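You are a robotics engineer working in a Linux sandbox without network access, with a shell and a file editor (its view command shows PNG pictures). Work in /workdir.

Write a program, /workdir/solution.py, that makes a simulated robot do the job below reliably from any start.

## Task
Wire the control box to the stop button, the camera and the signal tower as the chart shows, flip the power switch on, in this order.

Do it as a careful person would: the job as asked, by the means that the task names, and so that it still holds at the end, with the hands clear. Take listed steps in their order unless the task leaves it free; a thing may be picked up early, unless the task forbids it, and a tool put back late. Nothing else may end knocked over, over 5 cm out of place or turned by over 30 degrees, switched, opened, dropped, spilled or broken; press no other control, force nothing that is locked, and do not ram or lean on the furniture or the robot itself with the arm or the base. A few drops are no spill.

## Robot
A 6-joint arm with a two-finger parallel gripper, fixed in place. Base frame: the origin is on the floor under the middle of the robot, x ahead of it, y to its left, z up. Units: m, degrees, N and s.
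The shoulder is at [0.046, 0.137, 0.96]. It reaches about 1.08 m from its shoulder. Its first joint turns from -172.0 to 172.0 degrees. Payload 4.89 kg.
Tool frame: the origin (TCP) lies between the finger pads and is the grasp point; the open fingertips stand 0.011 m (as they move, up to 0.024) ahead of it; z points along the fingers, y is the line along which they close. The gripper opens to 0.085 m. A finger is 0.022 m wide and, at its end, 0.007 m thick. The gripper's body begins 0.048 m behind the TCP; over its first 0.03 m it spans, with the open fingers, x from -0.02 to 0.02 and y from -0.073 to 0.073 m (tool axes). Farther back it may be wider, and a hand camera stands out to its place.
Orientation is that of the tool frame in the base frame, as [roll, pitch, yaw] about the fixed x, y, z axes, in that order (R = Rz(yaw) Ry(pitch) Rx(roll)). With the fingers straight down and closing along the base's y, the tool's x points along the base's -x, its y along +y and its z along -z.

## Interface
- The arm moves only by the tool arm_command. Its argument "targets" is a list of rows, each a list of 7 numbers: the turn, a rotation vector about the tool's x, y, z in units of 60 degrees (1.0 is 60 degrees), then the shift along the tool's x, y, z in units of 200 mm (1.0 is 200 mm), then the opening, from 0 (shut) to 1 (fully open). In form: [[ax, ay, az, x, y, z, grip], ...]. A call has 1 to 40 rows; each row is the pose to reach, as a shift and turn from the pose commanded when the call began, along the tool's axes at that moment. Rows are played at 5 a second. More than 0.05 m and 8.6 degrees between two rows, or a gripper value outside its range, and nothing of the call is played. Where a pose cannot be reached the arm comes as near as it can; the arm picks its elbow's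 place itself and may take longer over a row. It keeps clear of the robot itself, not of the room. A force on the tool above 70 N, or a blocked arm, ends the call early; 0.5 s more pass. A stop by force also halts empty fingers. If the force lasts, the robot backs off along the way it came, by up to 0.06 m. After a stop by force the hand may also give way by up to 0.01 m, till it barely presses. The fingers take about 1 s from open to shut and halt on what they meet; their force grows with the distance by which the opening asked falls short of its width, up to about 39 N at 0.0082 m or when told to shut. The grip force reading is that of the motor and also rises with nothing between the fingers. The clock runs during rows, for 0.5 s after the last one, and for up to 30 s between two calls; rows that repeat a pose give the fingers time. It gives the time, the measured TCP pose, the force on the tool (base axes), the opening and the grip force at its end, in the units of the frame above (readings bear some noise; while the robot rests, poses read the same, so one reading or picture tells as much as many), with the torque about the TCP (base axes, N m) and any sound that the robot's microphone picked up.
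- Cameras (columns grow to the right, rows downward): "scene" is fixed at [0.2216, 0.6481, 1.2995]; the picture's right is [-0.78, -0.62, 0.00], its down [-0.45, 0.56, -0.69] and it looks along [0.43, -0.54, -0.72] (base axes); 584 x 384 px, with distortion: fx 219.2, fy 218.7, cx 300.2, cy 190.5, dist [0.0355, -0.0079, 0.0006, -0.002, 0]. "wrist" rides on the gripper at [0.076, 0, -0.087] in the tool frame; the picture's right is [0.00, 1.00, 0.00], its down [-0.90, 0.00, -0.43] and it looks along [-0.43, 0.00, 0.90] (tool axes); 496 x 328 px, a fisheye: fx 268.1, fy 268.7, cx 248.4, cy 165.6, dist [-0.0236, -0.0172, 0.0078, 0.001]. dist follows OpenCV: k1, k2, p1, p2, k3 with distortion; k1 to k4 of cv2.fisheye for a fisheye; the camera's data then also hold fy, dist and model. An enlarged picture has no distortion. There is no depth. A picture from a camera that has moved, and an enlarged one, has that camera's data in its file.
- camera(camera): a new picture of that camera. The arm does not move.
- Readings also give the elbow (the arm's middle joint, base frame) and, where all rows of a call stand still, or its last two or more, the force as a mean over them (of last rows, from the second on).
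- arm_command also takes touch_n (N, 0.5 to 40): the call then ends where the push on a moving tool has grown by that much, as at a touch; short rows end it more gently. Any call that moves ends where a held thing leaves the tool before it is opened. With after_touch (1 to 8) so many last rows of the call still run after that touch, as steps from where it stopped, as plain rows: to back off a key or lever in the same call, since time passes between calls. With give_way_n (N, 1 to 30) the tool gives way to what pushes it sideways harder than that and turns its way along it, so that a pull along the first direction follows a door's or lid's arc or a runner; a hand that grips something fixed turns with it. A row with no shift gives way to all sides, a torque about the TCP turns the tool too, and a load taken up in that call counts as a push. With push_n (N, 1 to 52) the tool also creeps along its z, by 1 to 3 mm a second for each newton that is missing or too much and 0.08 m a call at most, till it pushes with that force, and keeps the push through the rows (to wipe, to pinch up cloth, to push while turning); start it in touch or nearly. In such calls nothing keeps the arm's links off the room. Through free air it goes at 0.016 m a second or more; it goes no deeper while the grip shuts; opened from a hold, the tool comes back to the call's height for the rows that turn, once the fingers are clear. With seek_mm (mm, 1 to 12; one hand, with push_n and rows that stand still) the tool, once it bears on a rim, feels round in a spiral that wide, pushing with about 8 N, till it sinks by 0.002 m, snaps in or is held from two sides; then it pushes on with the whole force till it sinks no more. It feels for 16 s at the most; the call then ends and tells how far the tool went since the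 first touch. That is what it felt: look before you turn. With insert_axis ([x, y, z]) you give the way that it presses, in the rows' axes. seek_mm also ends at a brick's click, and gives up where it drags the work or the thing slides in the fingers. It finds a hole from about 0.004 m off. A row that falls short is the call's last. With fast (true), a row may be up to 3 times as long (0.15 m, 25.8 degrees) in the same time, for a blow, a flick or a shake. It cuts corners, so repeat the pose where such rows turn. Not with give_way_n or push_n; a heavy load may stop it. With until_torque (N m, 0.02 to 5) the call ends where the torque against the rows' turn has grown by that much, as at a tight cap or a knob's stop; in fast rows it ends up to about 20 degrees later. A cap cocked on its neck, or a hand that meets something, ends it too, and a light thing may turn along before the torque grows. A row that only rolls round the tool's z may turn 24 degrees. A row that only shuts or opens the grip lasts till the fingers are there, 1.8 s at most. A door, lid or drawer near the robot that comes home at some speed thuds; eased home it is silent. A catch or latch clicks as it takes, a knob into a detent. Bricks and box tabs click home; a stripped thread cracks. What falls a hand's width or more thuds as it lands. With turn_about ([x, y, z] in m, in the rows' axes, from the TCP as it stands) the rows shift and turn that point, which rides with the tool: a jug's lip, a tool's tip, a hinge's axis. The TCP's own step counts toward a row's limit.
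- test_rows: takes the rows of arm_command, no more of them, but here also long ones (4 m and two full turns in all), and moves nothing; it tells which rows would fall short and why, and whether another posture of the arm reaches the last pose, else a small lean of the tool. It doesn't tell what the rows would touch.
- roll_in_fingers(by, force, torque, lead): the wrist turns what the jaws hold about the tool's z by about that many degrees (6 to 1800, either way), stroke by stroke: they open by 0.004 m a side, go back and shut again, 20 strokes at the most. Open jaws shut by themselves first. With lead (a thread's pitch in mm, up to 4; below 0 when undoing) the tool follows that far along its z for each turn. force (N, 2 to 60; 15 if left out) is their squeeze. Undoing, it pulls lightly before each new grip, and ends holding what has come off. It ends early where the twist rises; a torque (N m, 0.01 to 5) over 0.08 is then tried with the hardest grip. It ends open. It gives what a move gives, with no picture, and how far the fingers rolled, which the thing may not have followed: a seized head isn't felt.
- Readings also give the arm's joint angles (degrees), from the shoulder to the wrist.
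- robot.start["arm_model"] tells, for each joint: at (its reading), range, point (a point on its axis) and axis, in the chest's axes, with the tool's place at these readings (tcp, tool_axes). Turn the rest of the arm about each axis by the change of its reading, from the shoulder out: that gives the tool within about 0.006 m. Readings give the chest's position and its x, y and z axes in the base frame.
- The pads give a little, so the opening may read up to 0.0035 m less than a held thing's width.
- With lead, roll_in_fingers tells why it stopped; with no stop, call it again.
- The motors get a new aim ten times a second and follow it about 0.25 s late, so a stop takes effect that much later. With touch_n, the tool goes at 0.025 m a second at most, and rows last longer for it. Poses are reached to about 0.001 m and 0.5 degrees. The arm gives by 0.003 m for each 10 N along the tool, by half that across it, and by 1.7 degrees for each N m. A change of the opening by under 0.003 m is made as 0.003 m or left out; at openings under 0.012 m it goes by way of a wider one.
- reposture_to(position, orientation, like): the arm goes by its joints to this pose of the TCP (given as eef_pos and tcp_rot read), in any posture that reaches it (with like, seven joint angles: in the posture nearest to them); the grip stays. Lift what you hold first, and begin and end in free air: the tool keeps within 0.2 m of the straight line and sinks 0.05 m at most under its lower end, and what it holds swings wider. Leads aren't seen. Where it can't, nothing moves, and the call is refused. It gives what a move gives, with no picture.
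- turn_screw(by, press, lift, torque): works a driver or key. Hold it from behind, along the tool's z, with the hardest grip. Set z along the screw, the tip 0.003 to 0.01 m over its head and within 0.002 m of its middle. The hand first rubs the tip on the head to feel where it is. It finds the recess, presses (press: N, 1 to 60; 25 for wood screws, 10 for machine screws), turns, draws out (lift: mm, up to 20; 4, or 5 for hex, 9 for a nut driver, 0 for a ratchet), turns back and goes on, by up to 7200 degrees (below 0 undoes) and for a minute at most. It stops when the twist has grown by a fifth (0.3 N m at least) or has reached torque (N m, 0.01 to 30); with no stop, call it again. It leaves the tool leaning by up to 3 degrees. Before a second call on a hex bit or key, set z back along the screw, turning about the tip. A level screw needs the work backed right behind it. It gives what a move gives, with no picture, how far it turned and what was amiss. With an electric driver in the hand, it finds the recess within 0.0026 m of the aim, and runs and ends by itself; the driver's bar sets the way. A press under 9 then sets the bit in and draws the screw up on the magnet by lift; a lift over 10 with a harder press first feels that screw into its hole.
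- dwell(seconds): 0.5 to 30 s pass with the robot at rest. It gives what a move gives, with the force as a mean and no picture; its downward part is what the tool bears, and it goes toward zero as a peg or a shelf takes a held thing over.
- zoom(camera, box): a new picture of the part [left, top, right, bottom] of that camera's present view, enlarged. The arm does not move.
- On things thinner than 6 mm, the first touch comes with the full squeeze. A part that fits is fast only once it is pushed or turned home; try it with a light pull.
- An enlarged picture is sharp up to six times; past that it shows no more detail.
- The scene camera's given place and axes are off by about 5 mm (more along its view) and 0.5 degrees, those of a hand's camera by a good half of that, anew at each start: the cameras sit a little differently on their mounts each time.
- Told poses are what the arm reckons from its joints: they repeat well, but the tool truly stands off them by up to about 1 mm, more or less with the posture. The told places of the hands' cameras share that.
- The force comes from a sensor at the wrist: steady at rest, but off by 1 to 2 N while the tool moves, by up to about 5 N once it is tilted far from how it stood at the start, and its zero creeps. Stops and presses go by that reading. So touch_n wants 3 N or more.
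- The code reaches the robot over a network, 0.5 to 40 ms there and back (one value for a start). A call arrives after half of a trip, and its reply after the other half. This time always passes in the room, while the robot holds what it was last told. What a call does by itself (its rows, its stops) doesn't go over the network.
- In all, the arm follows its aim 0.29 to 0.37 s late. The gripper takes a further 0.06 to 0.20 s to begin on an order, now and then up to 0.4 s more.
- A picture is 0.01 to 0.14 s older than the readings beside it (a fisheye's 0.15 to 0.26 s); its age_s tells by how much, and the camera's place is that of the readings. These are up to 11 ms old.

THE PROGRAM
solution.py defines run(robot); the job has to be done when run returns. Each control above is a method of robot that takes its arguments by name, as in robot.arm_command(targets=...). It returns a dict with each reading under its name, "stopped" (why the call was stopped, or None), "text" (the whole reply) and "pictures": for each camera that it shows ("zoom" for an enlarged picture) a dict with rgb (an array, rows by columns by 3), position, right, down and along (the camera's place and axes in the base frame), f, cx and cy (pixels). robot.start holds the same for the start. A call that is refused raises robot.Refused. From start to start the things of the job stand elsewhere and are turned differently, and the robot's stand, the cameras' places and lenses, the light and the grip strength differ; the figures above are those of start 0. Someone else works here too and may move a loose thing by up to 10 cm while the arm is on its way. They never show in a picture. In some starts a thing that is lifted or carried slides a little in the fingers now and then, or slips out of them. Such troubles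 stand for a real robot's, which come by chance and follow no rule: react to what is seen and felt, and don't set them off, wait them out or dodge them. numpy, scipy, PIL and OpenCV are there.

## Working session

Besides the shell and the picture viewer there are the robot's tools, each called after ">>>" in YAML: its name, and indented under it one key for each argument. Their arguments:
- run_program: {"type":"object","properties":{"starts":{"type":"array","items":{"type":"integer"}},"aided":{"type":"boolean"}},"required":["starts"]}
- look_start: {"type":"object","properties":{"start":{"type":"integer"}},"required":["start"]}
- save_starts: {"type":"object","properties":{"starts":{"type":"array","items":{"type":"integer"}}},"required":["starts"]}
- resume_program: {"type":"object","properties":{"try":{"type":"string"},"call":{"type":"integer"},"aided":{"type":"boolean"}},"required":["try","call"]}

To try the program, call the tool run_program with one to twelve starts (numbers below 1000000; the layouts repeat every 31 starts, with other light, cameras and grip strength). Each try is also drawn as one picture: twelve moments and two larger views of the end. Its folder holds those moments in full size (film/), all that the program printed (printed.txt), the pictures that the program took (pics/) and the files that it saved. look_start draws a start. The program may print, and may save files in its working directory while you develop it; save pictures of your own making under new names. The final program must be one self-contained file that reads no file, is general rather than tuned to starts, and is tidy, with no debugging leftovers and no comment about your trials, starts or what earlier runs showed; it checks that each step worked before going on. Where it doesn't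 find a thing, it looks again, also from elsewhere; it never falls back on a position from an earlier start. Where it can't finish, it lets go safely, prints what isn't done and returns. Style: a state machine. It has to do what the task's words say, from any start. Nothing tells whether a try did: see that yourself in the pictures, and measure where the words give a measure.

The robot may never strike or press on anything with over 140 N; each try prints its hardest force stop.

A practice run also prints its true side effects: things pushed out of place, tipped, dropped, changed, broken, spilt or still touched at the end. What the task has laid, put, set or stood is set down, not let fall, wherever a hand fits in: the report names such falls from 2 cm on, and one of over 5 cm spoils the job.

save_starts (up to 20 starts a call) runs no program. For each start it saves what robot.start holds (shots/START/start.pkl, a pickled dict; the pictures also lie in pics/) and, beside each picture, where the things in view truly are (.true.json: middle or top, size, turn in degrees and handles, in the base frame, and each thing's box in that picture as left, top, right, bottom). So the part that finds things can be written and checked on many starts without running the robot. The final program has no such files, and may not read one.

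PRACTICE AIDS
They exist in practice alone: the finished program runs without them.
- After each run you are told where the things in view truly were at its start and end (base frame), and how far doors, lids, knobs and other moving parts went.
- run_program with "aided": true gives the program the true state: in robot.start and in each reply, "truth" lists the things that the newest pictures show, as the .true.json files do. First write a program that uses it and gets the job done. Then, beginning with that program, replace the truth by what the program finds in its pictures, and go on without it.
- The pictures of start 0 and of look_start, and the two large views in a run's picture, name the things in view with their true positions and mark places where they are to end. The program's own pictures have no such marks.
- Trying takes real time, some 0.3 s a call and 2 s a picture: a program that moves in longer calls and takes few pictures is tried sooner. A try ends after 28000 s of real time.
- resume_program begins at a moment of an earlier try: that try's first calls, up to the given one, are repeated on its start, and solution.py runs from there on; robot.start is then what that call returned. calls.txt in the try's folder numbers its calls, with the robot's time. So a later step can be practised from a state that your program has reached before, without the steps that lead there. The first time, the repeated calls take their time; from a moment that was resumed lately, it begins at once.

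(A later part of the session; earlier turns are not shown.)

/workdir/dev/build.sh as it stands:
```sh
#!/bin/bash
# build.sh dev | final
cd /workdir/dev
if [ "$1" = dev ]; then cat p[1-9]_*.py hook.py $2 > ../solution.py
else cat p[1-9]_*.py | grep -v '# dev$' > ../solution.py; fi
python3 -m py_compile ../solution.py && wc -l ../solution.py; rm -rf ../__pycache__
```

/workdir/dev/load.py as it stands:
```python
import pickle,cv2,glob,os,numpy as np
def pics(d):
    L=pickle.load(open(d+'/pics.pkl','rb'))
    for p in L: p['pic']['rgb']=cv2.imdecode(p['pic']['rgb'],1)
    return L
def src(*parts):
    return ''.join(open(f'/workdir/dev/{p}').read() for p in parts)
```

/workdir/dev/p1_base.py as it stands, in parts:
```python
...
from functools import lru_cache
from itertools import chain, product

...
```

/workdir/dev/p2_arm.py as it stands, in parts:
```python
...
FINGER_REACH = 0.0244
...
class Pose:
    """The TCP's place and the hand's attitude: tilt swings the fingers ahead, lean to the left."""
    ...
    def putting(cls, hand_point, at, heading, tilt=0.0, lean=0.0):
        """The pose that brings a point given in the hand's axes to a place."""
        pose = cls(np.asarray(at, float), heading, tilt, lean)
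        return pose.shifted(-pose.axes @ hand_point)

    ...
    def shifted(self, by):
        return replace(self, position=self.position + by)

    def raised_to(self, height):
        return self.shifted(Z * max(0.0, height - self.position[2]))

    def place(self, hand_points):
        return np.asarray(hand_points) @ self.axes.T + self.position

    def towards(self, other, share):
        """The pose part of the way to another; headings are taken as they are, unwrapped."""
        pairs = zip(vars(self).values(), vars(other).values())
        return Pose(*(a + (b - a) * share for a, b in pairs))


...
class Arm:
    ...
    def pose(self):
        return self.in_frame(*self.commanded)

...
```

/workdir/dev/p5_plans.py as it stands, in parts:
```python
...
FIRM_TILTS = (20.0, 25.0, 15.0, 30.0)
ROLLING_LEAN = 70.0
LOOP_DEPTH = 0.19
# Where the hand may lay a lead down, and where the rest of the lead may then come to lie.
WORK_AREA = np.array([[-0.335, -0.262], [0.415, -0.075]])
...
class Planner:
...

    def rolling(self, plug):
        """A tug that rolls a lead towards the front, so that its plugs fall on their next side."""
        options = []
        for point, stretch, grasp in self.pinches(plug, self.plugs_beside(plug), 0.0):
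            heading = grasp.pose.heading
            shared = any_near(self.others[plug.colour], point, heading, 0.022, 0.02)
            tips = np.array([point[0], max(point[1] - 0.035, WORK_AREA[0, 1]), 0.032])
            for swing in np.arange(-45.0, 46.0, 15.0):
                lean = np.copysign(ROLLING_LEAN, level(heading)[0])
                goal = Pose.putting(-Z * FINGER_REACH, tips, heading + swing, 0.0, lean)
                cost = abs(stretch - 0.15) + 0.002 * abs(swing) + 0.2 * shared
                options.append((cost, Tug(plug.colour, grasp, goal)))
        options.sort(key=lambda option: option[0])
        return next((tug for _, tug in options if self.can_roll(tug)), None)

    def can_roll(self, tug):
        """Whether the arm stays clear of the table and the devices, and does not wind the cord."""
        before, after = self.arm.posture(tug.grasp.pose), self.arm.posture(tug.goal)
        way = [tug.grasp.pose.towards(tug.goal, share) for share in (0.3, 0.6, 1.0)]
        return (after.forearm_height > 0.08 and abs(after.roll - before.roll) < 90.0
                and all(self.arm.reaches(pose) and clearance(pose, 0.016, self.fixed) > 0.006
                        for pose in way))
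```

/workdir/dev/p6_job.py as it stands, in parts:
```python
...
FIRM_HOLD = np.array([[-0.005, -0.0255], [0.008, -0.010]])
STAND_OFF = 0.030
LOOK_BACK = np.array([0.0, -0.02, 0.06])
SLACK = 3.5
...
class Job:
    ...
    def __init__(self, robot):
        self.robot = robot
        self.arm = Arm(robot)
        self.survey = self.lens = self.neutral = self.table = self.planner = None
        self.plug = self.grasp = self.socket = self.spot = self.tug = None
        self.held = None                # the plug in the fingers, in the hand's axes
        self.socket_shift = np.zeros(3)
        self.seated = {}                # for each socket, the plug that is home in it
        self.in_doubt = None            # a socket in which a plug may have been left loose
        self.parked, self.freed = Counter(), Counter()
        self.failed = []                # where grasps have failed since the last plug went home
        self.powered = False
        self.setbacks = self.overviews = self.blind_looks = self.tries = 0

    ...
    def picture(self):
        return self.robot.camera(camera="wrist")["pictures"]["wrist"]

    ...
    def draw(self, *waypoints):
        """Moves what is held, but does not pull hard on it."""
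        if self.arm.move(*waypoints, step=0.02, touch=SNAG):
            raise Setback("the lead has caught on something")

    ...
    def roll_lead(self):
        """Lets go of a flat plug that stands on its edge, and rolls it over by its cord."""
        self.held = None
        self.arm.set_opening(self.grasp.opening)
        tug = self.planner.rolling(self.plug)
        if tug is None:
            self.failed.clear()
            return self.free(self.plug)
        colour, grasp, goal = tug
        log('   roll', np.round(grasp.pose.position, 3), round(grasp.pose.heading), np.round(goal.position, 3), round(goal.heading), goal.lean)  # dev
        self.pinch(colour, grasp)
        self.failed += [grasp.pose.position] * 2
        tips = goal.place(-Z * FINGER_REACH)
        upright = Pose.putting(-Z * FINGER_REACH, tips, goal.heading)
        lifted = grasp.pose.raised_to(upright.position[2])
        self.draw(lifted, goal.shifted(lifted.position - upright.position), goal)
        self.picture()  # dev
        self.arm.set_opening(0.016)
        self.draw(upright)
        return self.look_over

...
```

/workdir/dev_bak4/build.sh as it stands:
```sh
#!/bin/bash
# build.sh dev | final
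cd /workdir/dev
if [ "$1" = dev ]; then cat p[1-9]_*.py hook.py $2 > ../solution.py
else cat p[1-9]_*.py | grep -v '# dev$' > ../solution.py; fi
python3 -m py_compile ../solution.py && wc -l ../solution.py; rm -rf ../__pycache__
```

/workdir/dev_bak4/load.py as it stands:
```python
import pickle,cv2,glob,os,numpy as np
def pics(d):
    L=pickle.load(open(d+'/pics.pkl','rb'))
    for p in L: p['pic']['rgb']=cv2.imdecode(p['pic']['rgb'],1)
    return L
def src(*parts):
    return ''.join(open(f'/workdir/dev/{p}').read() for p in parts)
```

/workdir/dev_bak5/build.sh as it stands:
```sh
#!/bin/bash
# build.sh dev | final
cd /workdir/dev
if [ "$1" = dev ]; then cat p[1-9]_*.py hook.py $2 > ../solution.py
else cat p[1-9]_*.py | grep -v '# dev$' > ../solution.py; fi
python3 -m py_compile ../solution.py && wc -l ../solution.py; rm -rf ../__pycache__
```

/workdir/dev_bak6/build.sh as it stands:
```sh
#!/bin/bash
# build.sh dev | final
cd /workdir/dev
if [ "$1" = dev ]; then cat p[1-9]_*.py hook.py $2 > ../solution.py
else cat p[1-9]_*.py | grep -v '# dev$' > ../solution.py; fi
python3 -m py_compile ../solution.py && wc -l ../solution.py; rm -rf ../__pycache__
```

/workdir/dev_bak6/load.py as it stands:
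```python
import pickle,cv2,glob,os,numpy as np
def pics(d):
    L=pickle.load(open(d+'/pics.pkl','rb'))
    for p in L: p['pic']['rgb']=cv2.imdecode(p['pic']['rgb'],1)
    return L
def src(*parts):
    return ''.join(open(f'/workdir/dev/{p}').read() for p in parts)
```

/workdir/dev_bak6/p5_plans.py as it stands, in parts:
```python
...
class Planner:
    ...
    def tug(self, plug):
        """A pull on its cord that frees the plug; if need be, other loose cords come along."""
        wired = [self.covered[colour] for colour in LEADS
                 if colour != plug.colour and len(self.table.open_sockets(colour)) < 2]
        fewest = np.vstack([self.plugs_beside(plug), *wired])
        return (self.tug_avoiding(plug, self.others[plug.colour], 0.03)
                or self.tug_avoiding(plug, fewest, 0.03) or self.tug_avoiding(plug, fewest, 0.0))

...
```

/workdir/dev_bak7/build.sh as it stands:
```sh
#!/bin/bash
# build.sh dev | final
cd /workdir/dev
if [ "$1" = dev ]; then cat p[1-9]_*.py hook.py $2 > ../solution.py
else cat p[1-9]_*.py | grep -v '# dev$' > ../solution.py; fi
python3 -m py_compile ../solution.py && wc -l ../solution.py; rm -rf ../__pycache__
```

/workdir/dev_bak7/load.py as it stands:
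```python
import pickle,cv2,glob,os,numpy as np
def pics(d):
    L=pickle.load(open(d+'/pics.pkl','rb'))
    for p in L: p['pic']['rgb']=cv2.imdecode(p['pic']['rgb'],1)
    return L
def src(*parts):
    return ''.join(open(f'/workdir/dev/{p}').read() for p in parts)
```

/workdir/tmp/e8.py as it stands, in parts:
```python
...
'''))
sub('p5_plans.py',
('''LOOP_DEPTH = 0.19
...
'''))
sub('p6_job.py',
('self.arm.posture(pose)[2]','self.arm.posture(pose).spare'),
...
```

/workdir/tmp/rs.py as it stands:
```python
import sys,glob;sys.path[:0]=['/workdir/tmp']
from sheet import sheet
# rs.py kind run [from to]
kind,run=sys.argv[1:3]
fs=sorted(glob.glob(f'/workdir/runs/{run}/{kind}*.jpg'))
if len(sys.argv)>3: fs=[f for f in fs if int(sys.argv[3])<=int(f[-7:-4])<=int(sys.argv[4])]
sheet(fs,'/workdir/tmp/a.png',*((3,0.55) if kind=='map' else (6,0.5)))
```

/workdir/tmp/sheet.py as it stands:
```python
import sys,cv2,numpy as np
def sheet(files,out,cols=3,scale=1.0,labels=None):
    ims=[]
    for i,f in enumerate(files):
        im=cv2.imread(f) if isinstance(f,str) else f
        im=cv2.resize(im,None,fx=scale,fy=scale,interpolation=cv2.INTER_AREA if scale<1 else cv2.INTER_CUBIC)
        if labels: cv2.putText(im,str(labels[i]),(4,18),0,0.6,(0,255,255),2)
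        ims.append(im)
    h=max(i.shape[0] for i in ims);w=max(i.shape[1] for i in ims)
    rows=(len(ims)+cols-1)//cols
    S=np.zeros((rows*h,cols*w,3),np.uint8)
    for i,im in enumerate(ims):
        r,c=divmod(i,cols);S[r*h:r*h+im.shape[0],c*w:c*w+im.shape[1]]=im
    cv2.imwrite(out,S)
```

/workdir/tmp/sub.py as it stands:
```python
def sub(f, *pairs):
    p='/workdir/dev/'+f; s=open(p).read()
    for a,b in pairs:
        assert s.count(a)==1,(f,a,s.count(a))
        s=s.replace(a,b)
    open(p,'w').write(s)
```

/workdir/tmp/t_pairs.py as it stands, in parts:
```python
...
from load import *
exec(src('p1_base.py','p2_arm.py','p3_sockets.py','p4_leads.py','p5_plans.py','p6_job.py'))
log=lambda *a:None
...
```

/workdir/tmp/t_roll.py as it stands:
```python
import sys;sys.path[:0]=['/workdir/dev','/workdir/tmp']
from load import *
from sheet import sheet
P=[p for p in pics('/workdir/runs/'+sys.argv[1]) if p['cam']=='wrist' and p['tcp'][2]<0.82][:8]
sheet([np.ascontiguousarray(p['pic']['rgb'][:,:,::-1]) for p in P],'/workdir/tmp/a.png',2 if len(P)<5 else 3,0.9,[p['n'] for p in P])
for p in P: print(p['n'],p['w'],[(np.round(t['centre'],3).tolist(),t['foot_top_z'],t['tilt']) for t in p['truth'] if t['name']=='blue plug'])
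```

```bash
cd /workdir; grep -E '^   (map|tug|sure|doubtful|relay|BLUE|roll)|SETBACK' runs/027_start29/log.txt | sed 's/array//g' | cut -c1-170; grep -B14 SETBACK runs/027_start29/log.txt | cut -c1-170; python3 tmp/rs.py map 027_start29
```

```text
   map ['OUT', 'STOP'] {'red': [], 'blue': [(-65, -197, -170), (344, -159, 9)], 'yellow': [(-79, -247, -160), (356, -241, -19)]}
   BLUE [(([-0.068, -0.197,  0.008]), -162.0, 90, [0.74, 0.756]), (([ 0.341, -0.159,  0.008]), -73.0, 90, [0.74, 0.756])]
   roll [ 0.1   -0.185  0.024] -175 [ 0.102 -0.243  0.04 ] -175 -70.0
   map ['OUT', 'STOP'] {'red': [], 'blue': [(-61, -199, 170), (336, -161, 29)], 'yellow': [(-87, -251, -160), (358, -241, -19)]}
   BLUE [(([-0.066, -0.198,  0.008]), 150.0, 90, [0.74, 0.756]), (([ 0.333, -0.162,  0.008]), -59.0, 90, [0.74, 0.756])]
   roll [ 0.101 -0.216  0.024] -180 [ 0.101 -0.274  0.04 ] -180 -70.0
   map ['OUT', 'STOP'] {'red': [], 'blue': [(-55, -205, 160), (322, -169, 40)], 'yellow': [(-93, -257, -170), (358, -241, -19)]}
   BLUE [(([-0.06 , -0.204,  0.008]), 135.0, 90, [0.74, 0.756]), (([ 0.322, -0.168,  0.008]), -52.0, 90, [0.74, 0.756])]
   roll [ 0.102 -0.25   0.024] 176 [ 0.101 -0.285  0.04 ] 176 -70.0
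   map ['OUT', 'STOP'] {'red': [], 'blue': [(-53, -207, 160), (318, -175, 40)], 'yellow': [(-97, -259, -170), (358, -241, -19)]}
   BLUE [(([-0.057, -0.206,  0.008]), 149.0, 90, [0.74, 0.756]), (([ 0.316, -0.172,  0.008]), -49.0, 90, [0.74, 0.756])]
   roll [ 0.102 -0.262  0.024] 176 [ 0.101 -0.285  0.04 ] 176 -70.0
   map ['OUT', 'STOP'] {'red': [], 'blue': [(-53, -205, 160), (318, -175, 40)], 'yellow': [(-99, -259, -170), (360, -241, -19)]}
   BLUE [(([-0.056, -0.204,  0.008]), 142.0, 90, [0.74, 0.756]), (([ 0.316, -0.172,  0.008]), -48.0, 90, [0.74, 0.756])]
   roll [ 0.122 -0.264  0.024] 177 [ 0.121 -0.285  0.04 ] 177 -70.0
   map ['OUT', 'STOP'] {'red': [], 'blue': [(-51, -211, 160), (314, -189, 29)], 'yellow': [(-99, -259, -170), (358, -241, -19)]}
   BLUE [(([-0.056, -0.209,  0.006]), 66.0, 90, [0.74, 0.753]), (([ 0.313, -0.187,  0.007]), -50.0, 88, [0.74, 0.754])]
   map ['OUT', 'STOP', 'CAM'] {'red': [], 'blue': [(276, -203, 0)], 'yellow': [(-99, -259, -170), (354, -241, -19)]}
   BLUE [(([-0.039, -0.014,  0.04 ]), 0.0, 91, [0.773, 0.787]), (([ 0.277, -0.205,  0.006]), -93.0, 90, [0.74, 0.753])]
   map ['OUT', 'STOP', 'CAM'] {'red': [], 'blue': [(274, -205, -10)], 'yellow': [(-67, -229, -149), (360, -243, -19)]}
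   BLUE [(([-0.039, -0.014,  0.04 ]), 0.0, 91, [0.773, 0.787]), (([ 0.276, -0.204,  0.006]), -94.0, 90, [0.74, 0.753])]
   map ['OUT', 'STOP', 'CAM'] {'red': [], 'blue': [(244, -165, 9)], 'yellow': [(-77, -231, -149), (360, -241, -10)]}
   BLUE [(([-0.039, -0.014,  0.04 ]), 0.0, 91, [0.773, 0.787]), (([ 0.248, -0.163,  0.006]), -74.0, 90, [0.74, 0.753])]
SETBACK aim the blue plug has shifted too far in the fingers
   map ['OUT', 'STOP', 'CAM'] {'red': [], 'blue': [(150, -79, 80)], 'yellow': [(-81, -235, -149), (360, -241, -10)]}
   BLUE [(([-0.039, -0.014,  0.04 ]), 0.0, 91, [0.773, 0.787]), (([ 0.149, -0.076,  0.006]), -2.0, 90, [0.74, 0.753])]
   map ['OUT', 'STOP', 'CAM', 'NET'] {'red': [], 'blue': [], 'yellow': [(-81, -235, -149), (360, -241, -10)]}
   BLUE [(([-0.039, -0.014,  0.04 ]), 0.0, 91, [0.773, 0.787]), (([ 0.141, -0.014,  0.04 ]), 0.0, 89, [0.773, 0.787])]
   map ['OUT', 'STOP', 'CAM', 'NET', 'LAMP'] {'red': [], 'blue': [], 'yellow': [(384, -249, -19)]}
   BLUE [(([-0.039, -0.014,  0.04 ]), 0.0, 91, [0.773, 0.787]), (([ 0.141, -0.014,  0.04 ]), 0.0, 89, [0.773, 0.787])]
   map ['OUT', 'STOP', 'CAM', 'NET', 'LAMP', 'IN'] {'red': [], 'blue': [], 'yellow': []}
   BLUE [(([-0.039, -0.014,  0.04 ]), 0.0, 91, [0.773, 0.787]), (([ 0.141, -0.014,  0.04 ]), 0.0, 90, [0.773, 0.787])]
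#204 t=1066.3 rows=3 p=[0.6352, 0.6548, 0.799] r=[-179.9, 11.0, -89.8] F=[0.6, -0.5, 0.4] w=0.016 j7=-52.3 el=53.4   
#205 t=1067.9 rows=5 p=[0.6357, 0.6586, 0.7991] r=[-179.9, 11.0, -89.8] F=[0.46, -0.11, 0.02] w=0.016 j7=-52.1 el=52.3   
   miss [-1.  -0.   0.5]
#206 t=1069.5 rows=5 p=[0.6353, 0.661, 0.7996] r=[-179.9, 10.8, -89.8] F=[0.12, -5.1, 1.16] w=0.016 j7=-51.9 el=51.6   
   push 0.0 -1.1 [-0.3 -5.   1.1]  TRUE-est [ 2.5 -2.1 -1.7] dh=-0.2 tilt=99 pitch=3.4
#207 t=1071.2 rows=5 p=[0.6352, 0.663, 0.8011] r=[180.0, 10.6, -89.8] F=[-1.82, -12.07, 4.21] w=0.016 j7=-51.8 el=50.8   
   push 4.0 0.8 [ -2.3 -12.    4.2]  TRUE-est [ 2.6 -1.3 -2.2] dh=-0.2 tilt=99 pitch=3.2
#208 t=1072.6 rows=4 p=[0.6353, 0.6638, 0.8014] r=[-180.0, 10.3, -89.9] F=[-1.62, -15.84, 4.34] w=0.016 j7=-51.6 el=50.3   
   push 6.5 1.5 [ -2.1 -15.7   4.3]  TRUE-est [ 1.9 -1.1 -2.5] dh=-0.1 tilt=99 pitch=2.9
#209 t=1075.1 rows=9 p=[0.6359, 0.6323, 0.8006] r=[-179.9, 11.0, -89.8] F=[0.57, 0.76, 0.05] w=0.016 j7=-53.5 el=58.1   
STATE aim
#210 zoom
   fit blue 0.97 [140.4 -60.5  37.1] 90.2 moved [ 0.6  0.1 -0.3] TRUE-est [ 1.5 -1.6 -1.6] dh=-0.2 tilt=99 pitch=4.6
   held [ -2.3   1.5 -23.4] -6.4
SETBACK aim the blue plug has shifted too far in the fingers
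```

View /workdir/tmp/a.png

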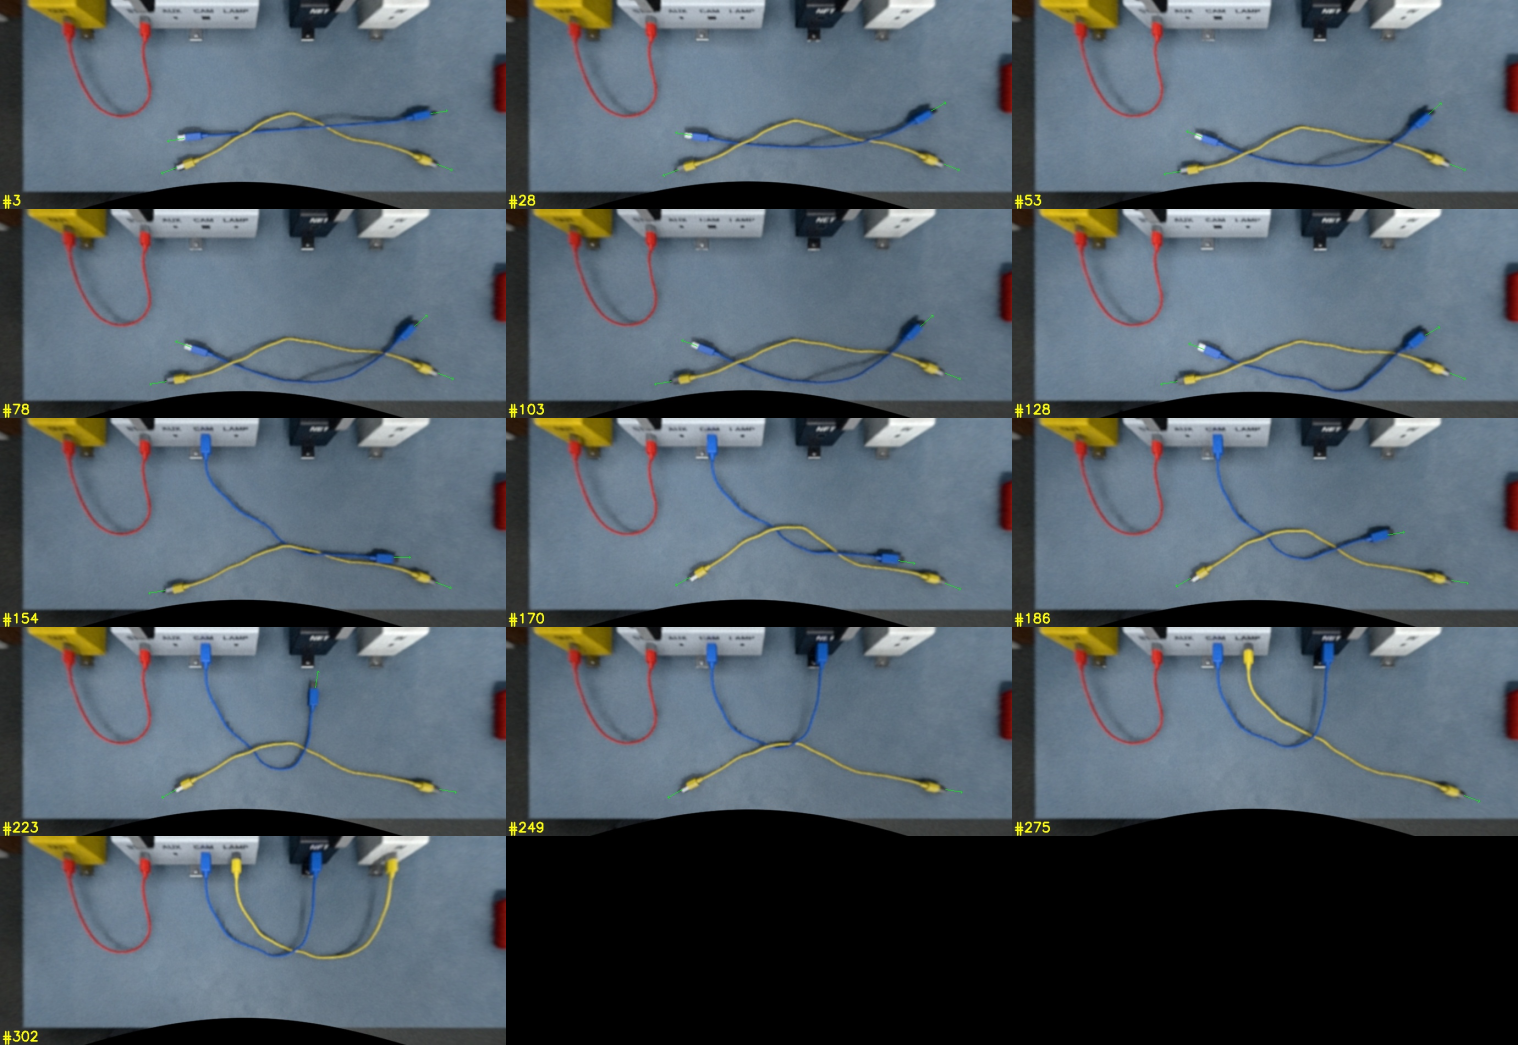

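```bash
cd /workdir && python3 - <<'EOF'
import re,sys
sys.path.insert(0,'tmp')
from sub import sub
sub('p5_plans.py',
('''    def rolling(self, plug):
        """A tug that rolls a lead towards the front, so that its plugs fall on their next side."""
''','''    def rolling(self, plug, wanted):
        """A tug that rolls a lead towards the front, about so far along the cord from a plug."""
'''),
('''            tips = np.array([point[0], max(point[1] - 0.035, WORK_AREA[0, 1]), 0.032])
''',''),
("goal = Pose.putting(-Z * FINGER_REACH, tips, heading + swing, 0.0, lean)","goal = Pose.putting(-Z * FINGER_REACH, point + Z * 0.03, heading + swing, 0.0, lean)"),
("abs(stretch - 0.15)","abs(stretch - wanted)"),
('''        way = [tug.grasp.pose.towards(tug.goal, share) for share in (0.3, 0.6, 1.0)]
''','''        way = [tug.goal, tug.goal.shifted(Z * ROLLING_LIFT), replace(tug.goal, lean=0.0)]
'''),
('''ROLLING_LEAN = 70.0
''','''ROLLING_LEAN = 70.0
ROLLING_LIFT = 0.07
'''))
sub('p6_job.py',
("tug = self.planner.rolling(self.plug)\n        if tug is None:\n            self.failed.clear()\n","tug = self.planner.rolling(self.plug, next(self.roll_places))\n        if tug is None:\n"),
('''        self.failed += [grasp.pose.position] * 2
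        tips = goal.place(-Z * FINGER_REACH)
        upright = Pose.putting(-Z * FINGER_REACH, tips, goal.heading)
        lifted = grasp.pose.raised_to(upright.position[2])
        self.draw(lifted, goal.shifted(lifted.position - upright.position), goal)
''','''        upright = Pose.putting(-Z * FINGER_REACH, goal.place(-Z * FINGER_REACH), goal.heading)
        self.draw(upright.shifted(Z * ROLLING_LIFT), goal.shifted(Z * ROLLING_LIFT))
        self.picture()  # dev
        self.draw(goal)
'''),
('''        self.powered = False
''','''        self.roll_places = cycle(ROLL_PLACES)
        self.powered = False
'''),
('''STAND_OFF = 0.030
''','''# How far from a plug on its edge the cord is pinched to roll it over, one try after the other.
ROLL_PLACES = (0.16, 0.19, 0.13, 0.22, 0.10)
STAND_OFF = 0.030
'''))
sub('p1_base.py',("from itertools import chain, product","from itertools import chain, cycle, product"))
EOF
python3 tmp/mk_resume.py 023_start29 OUT,STOP 'MOST_OVERVIEWS = 7' 'MOST_SETBACKS = 3' '
def _choose(self):
    self.plug = self.table.plugs["blue"][0]; self.grasp = Grasp(None, 0.03, False)
    return self.roll_lead
Job.choose = _choose' && dev/build.sh dev ex_resume.py
```

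```text
1926 ../solution.py
```

>>> resume_program:
  try: "023_start29"
  call: 225
  aided: true

```text
start 29: the program ran to its end; ended at 943 s after 123 calls; force stops 0; side effects: none; picture: runs/028_start29/film.png
truly, at the start (base frame, m): red lead middle [0.429, 0.615, 0.743]; red plug middle [0.253, 0.595, 0.748], turned 96.0 degrees; red plug middle [0.606, 0.634, 0.748], turned -84.0 degrees; blue lead middle [0.492, 0.649, 0.743]; blue plug middle [0.287, 0.643, 0.746], turned 92.0 degrees; blue plug middle [0.696, 0.654, 0.746], turned -88.0 degrees; yellow lead middle [0.633, 0.503, 0.743]; yellow plug middle [0.4, 0.515, 0.747], turned 86.0 degrees; yellow plug middle [0.865, 0.484, 0.747], turned -94.0 degrees; power switch middle [0.495, 0.733, 0.816], turned to -10.0 degrees (shut -10.0, open 10.0)
truly, at the end (base frame, m): red lead middle [0.297, 0.587, 0.764]; red plug middle [0.23, 0.68, 0.78], turned 0.0 degrees; red plug middle [0.355, 0.68, 0.78], turned 1.0 degrees; blue lead middle [0.706, 0.473, 0.754]; blue plug middle [0.518, 0.488, 0.748], turned 28.0 degrees; blue plug middle [0.908, 0.505, 0.746], turned -90.0 degrees; yellow lead middle [0.617, 0.481, 0.748]; yellow plug middle [0.389, 0.451, 0.748], turned -79.0 degrees; yellow plug middle [0.839, 0.463, 0.748], turned 79.0 degrees; power switch middle [0.495, 0.733, 0.816], turned to -10.0 degrees (shut -10.0, open 10.0); wiring chart middle [0.577, 0.923, 0.873], turned 5.0 degrees
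truly, parts that move: power switch turns from -10 (shut) to 10 (open) degrees: -10 at the start, -10 to -10 on the way, -10 at the end
lay_plug: stopped in row 7: the held thing left the tool; the commanded pose is now the measured one
Not done: the blue lead is not in CAM; the blue lead is not in NET; the yellow lead is not in LAMP; the yellow lead is not in IN; the power is not on
```

```bash
cd /workdir && grep -E '^   (map|tug|sure|doubtful|relay|BLUE|roll)|SETBACK' runs/028_start29/log.txt | sed 's/array//g' | cut -c1-170; grep -B8 -A6 SETBACK runs/028_start29/log.txt | cut -c1-170; sed -i "s/<0.82\]\[:8\]/<0.9][:9]/" tmp/t_roll.py; python3 tmp/t_roll.py 028_start29; cp tmp/a.png tmp/b.png; python3 tmp/rs.py map 028_start29
```

```text
   map ['OUT', 'STOP'] {'red': [], 'blue': [(-65, -197, -170), (344, -159, 9)], 'yellow': [(-79, -247, -160), (356, -241, -19)]}
   BLUE [(([-0.068, -0.197,  0.008]), -162.0, 90, [0.74, 0.756]), (([ 0.341, -0.159,  0.008]), -73.0, 90, [0.74, 0.756])]
   roll [ 0.1   -0.185  0.024] -175 [ 0.102 -0.208  0.04 ] -175 -70.0
   map ['OUT', 'STOP'] {'red': [], 'blue': [(-65, -203, -170), (340, -153, 19)], 'yellow': [(-93, -237, -149), (358, -239, -19)]}
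   BLUE [(([-0.067, -0.203,  0.008]), 138.0, 90, [0.74, 0.756]), (([ 0.337, -0.153,  0.008]), -64.0, 90, [0.74, 0.756])]
   roll [ 0.149 -0.19   0.024] -178 [ 0.15  -0.212  0.04 ] -178 -70.0
   map ['OUT', 'STOP'] {'red': [], 'blue': [(-61, -209, 180), (336, -161, 9)], 'yellow': [(-99, -237, -160), (356, -225, -30)]}
   BLUE [(([-0.066, -0.209,  0.006]), 90.0, 90, [0.74, 0.753]), (([ 0.336, -0.161,  0.006]), -72.0, 90, [0.74, 0.753])]
   sure 0 light_grasp [-0.005 -0.21 ] [-0.005 -0.21 ]
   relay blue [ 0.336 -0.162  0.006] [ 0.396 -0.207  0.006]
SETBACK lay_plug stopped in row 7: the held thing left the tool; the commanded pose is now the measured one
   map ['OUT', 'STOP'] {'red': [], 'blue': [(-45, -207, 180), (362, -175, 9)], 'yellow': [(-99, -243, -160), (356, -227, -30)]}
   BLUE [(([-0.05 , -0.207,  0.006]), 91.0, 90, [0.74, 0.753]), (([ 0.36 , -0.175,  0.006]), -82.0, 90, [0.74, 0.753])]
   roll [ 0.207 -0.204  0.024] 179 [ 0.207 -0.227  0.04 ] 179 -70.0
   map ['OUT', 'STOP'] {'red': [], 'blue': [(-43, -207, 170), (360, -175, 9)], 'yellow': [(-101, -243, -170), (360, -211, -19)]}
   BLUE [(([-0.047, -0.208,  0.006]), 82.0, 90, [0.74, 0.753]), (([ 0.359, -0.176,  0.006]), -77.0, 90, [0.74, 0.753])]
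   roll [ 0.032 -0.212  0.024] -175 [ 0.034 -0.235  0.04 ] -175 -70.0
   map ['OUT', 'STOP'] {'red': [], 'blue': [(-37, -187, 150), (360, -175, 9)], 'yellow': [(-105, -245, -160), (350, -233, -10)]}
   BLUE [(([-0.043, -0.185,  0.006]), 64.0, 90, [0.74, 0.753]), (([ 0.358, -0.176,  0.006]), -78.0, 90, [0.74, 0.753])]
   sure 0 light_grasp [-0.003 -0.208] [ 0.007 -0.19 ]
   relay blue [ 0.36  -0.176  0.006] [ 0.405 -0.206  0.006]
   map ['OUT', 'STOP'] {'red': [], 'blue': [(10, -191, 170), (412, -203, 9)], 'yellow': [(-105, -243, -160), (352, -233, -10)]}
   BLUE [(([ 0.006, -0.19 ,  0.006]), 80.0, 90, [0.74, 0.753]), (([ 0.411, -0.204,  0.006]), -80.0, 90, [0.74, 0.753])]
   roll [ 0.212 -0.213  0.024] 153 [ 0.213 -0.236  0.04 ] 183 -70.0
#43 t=713.5 rows=2 p=[0.817, 0.5326, 0.7965] r=[-179.9, 20.0, -164.2] F=[0.2, 1.5, 0.3] w=0.03 j7=11.4 el=49.0   
#44 t=714.9 rows=2 p=[0.8172, 0.5329, 0.7783] r=[-179.9, 20.0, -164.2] F=[0.0, 1.6, 0.3] w=0.03 j7=11.4 el=49.0   
#45 t=717.3 rows=8 p=[0.8169, 0.5326, 0.7662] r=[-179.9, 20.0, -164.2] F=[0.5, 1.7, 1.1] w=0.03 j7=11.4 el=49.1  stopped in row 8: the force on the tool changed by as muc
   short -0.5
#46 t=718.2 rows=1 p=[0.8176, 0.5328, 0.7661] r=[-179.9, 20.0, -164.2] F=[0.3, 1.6, 0.7] w=0.03 j7=11.4 el=48.9   
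#47 t=720.2 rows=4 p=[0.8176, 0.5328, 0.7668] r=[-179.9, 20.0, -164.2] F=[0.21, 1.66, 1.09] w=0.016 j7=11.4 el=48.9   
STATE lay_plug
#48 t=724.1 rows=9 p=[0.8475, 0.513, 0.8118] r=[-179.9, 19.8, -166.9] F=[0.6, 2.1, 0.6] w=0.0 j7=12.2 el=43.1  stopped in row 7: the held thing left the tool; the command
SETBACK lay_plug stopped in row 7: the held thing left the tool; the commanded pose is now the measured one
STATE recover
#49 t=725.7 rows=4 p=[0.8476, 0.5128, 0.8114] r=[-179.9, 19.8, -166.9] F=[0.2, 2.06, 0.27] w=0.0101 j7=12.2 el=43.0   
STATE look_over
#50 t=727.6 rows=3 p=[0.8475, 0.5128, 0.8299] r=[-179.9, 19.8, -166.9] F=[0.38, 1.97, -0.45] w=0.0101 j7=12.2 el=42.6   
#51 t=744.8 rows=15 p=[0.5145, 0.5821, 1.0258] r=[179.8, -5.5, -89.9] F=[0.67, -0.8, 0.32] w=0.0101 j7=-47.1 el=57.2   
#52 t=747.2 rows=4 p=[0.5145, 0.5821, 1.0258] r=[179.8, -5.5, -89.9] F=[0.82, -0.81, 0.39] w=0.0851 j7=-47.1 el=57.2   
13 0.0029 [([0.454, 0.495, 0.755], [0.737, 0.773], 67), ([0.809, 0.535, 0.751], [0.737, 0.764], 78)]
15 0.0029 [([0.428, 0.493, 0.748], [0.74, 0.756], 90), ([0.828, 0.541, 0.748], [0.74, 0.756], 90)]
31 0.0032 [([0.452, 0.487, 0.75], [0.737, 0.763], 76), ([0.801, 0.528, 0.755], [0.737, 0.772], 63)]
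33 0.0032 [([0.43, 0.487, 0.746], [0.74, 0.753], 90), ([0.826, 0.533, 0.746], [0.74, 0.753], 90)]
63 0.0036 [([0.466, 0.486, 0.748], [0.739, 0.757], 84), ([0.825, 0.513, 0.76], [0.736, 0.783], 52)]
65 0.0032 [([0.448, 0.487, 0.746], [0.74, 0.753], 90), ([0.849, 0.519, 0.747], [0.74, 0.753], 89)]
81 0.0032 [([0.471, 0.5, 0.793], [0.765, 0.82], 31), ([0.836, 0.514, 0.746], [0.74, 0.753], 90)]
83 0.0032 [([0.455, 0.51, 0.753], [0.736, 0.771], 73), ([0.852, 0.519, 0.746], [0.74, 0.753], 90)]
115 0.0025 [([0.53, 0.485, 0.75], [0.738, 0.761], 83), ([0.883, 0.495, 0.755], [0.736, 0.774], 68)]
```

View /workdir/tmp/a.png

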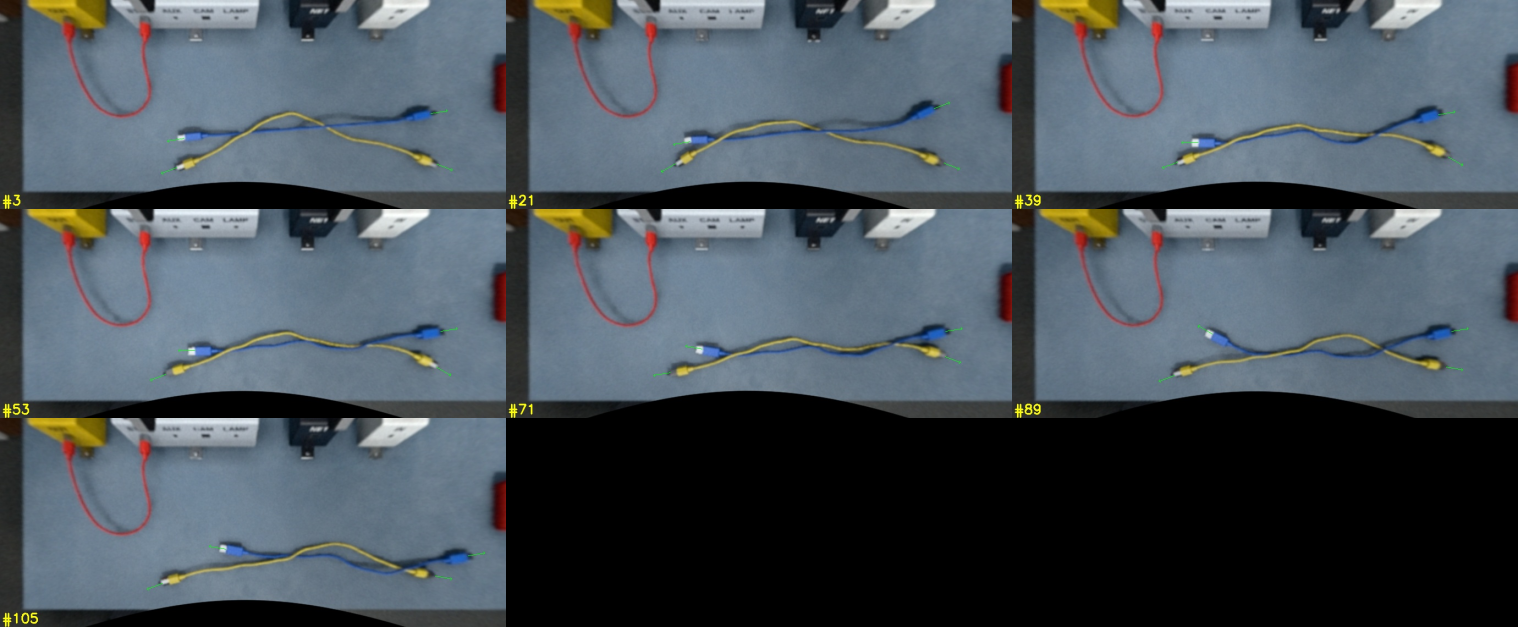

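```bash
cd /workdir; grep -n '.\{101,\}' dev/p[1-6]*.py | grep -v '# dev$'; dev/build.sh dev
```

```text
1900 ../solution.py
```

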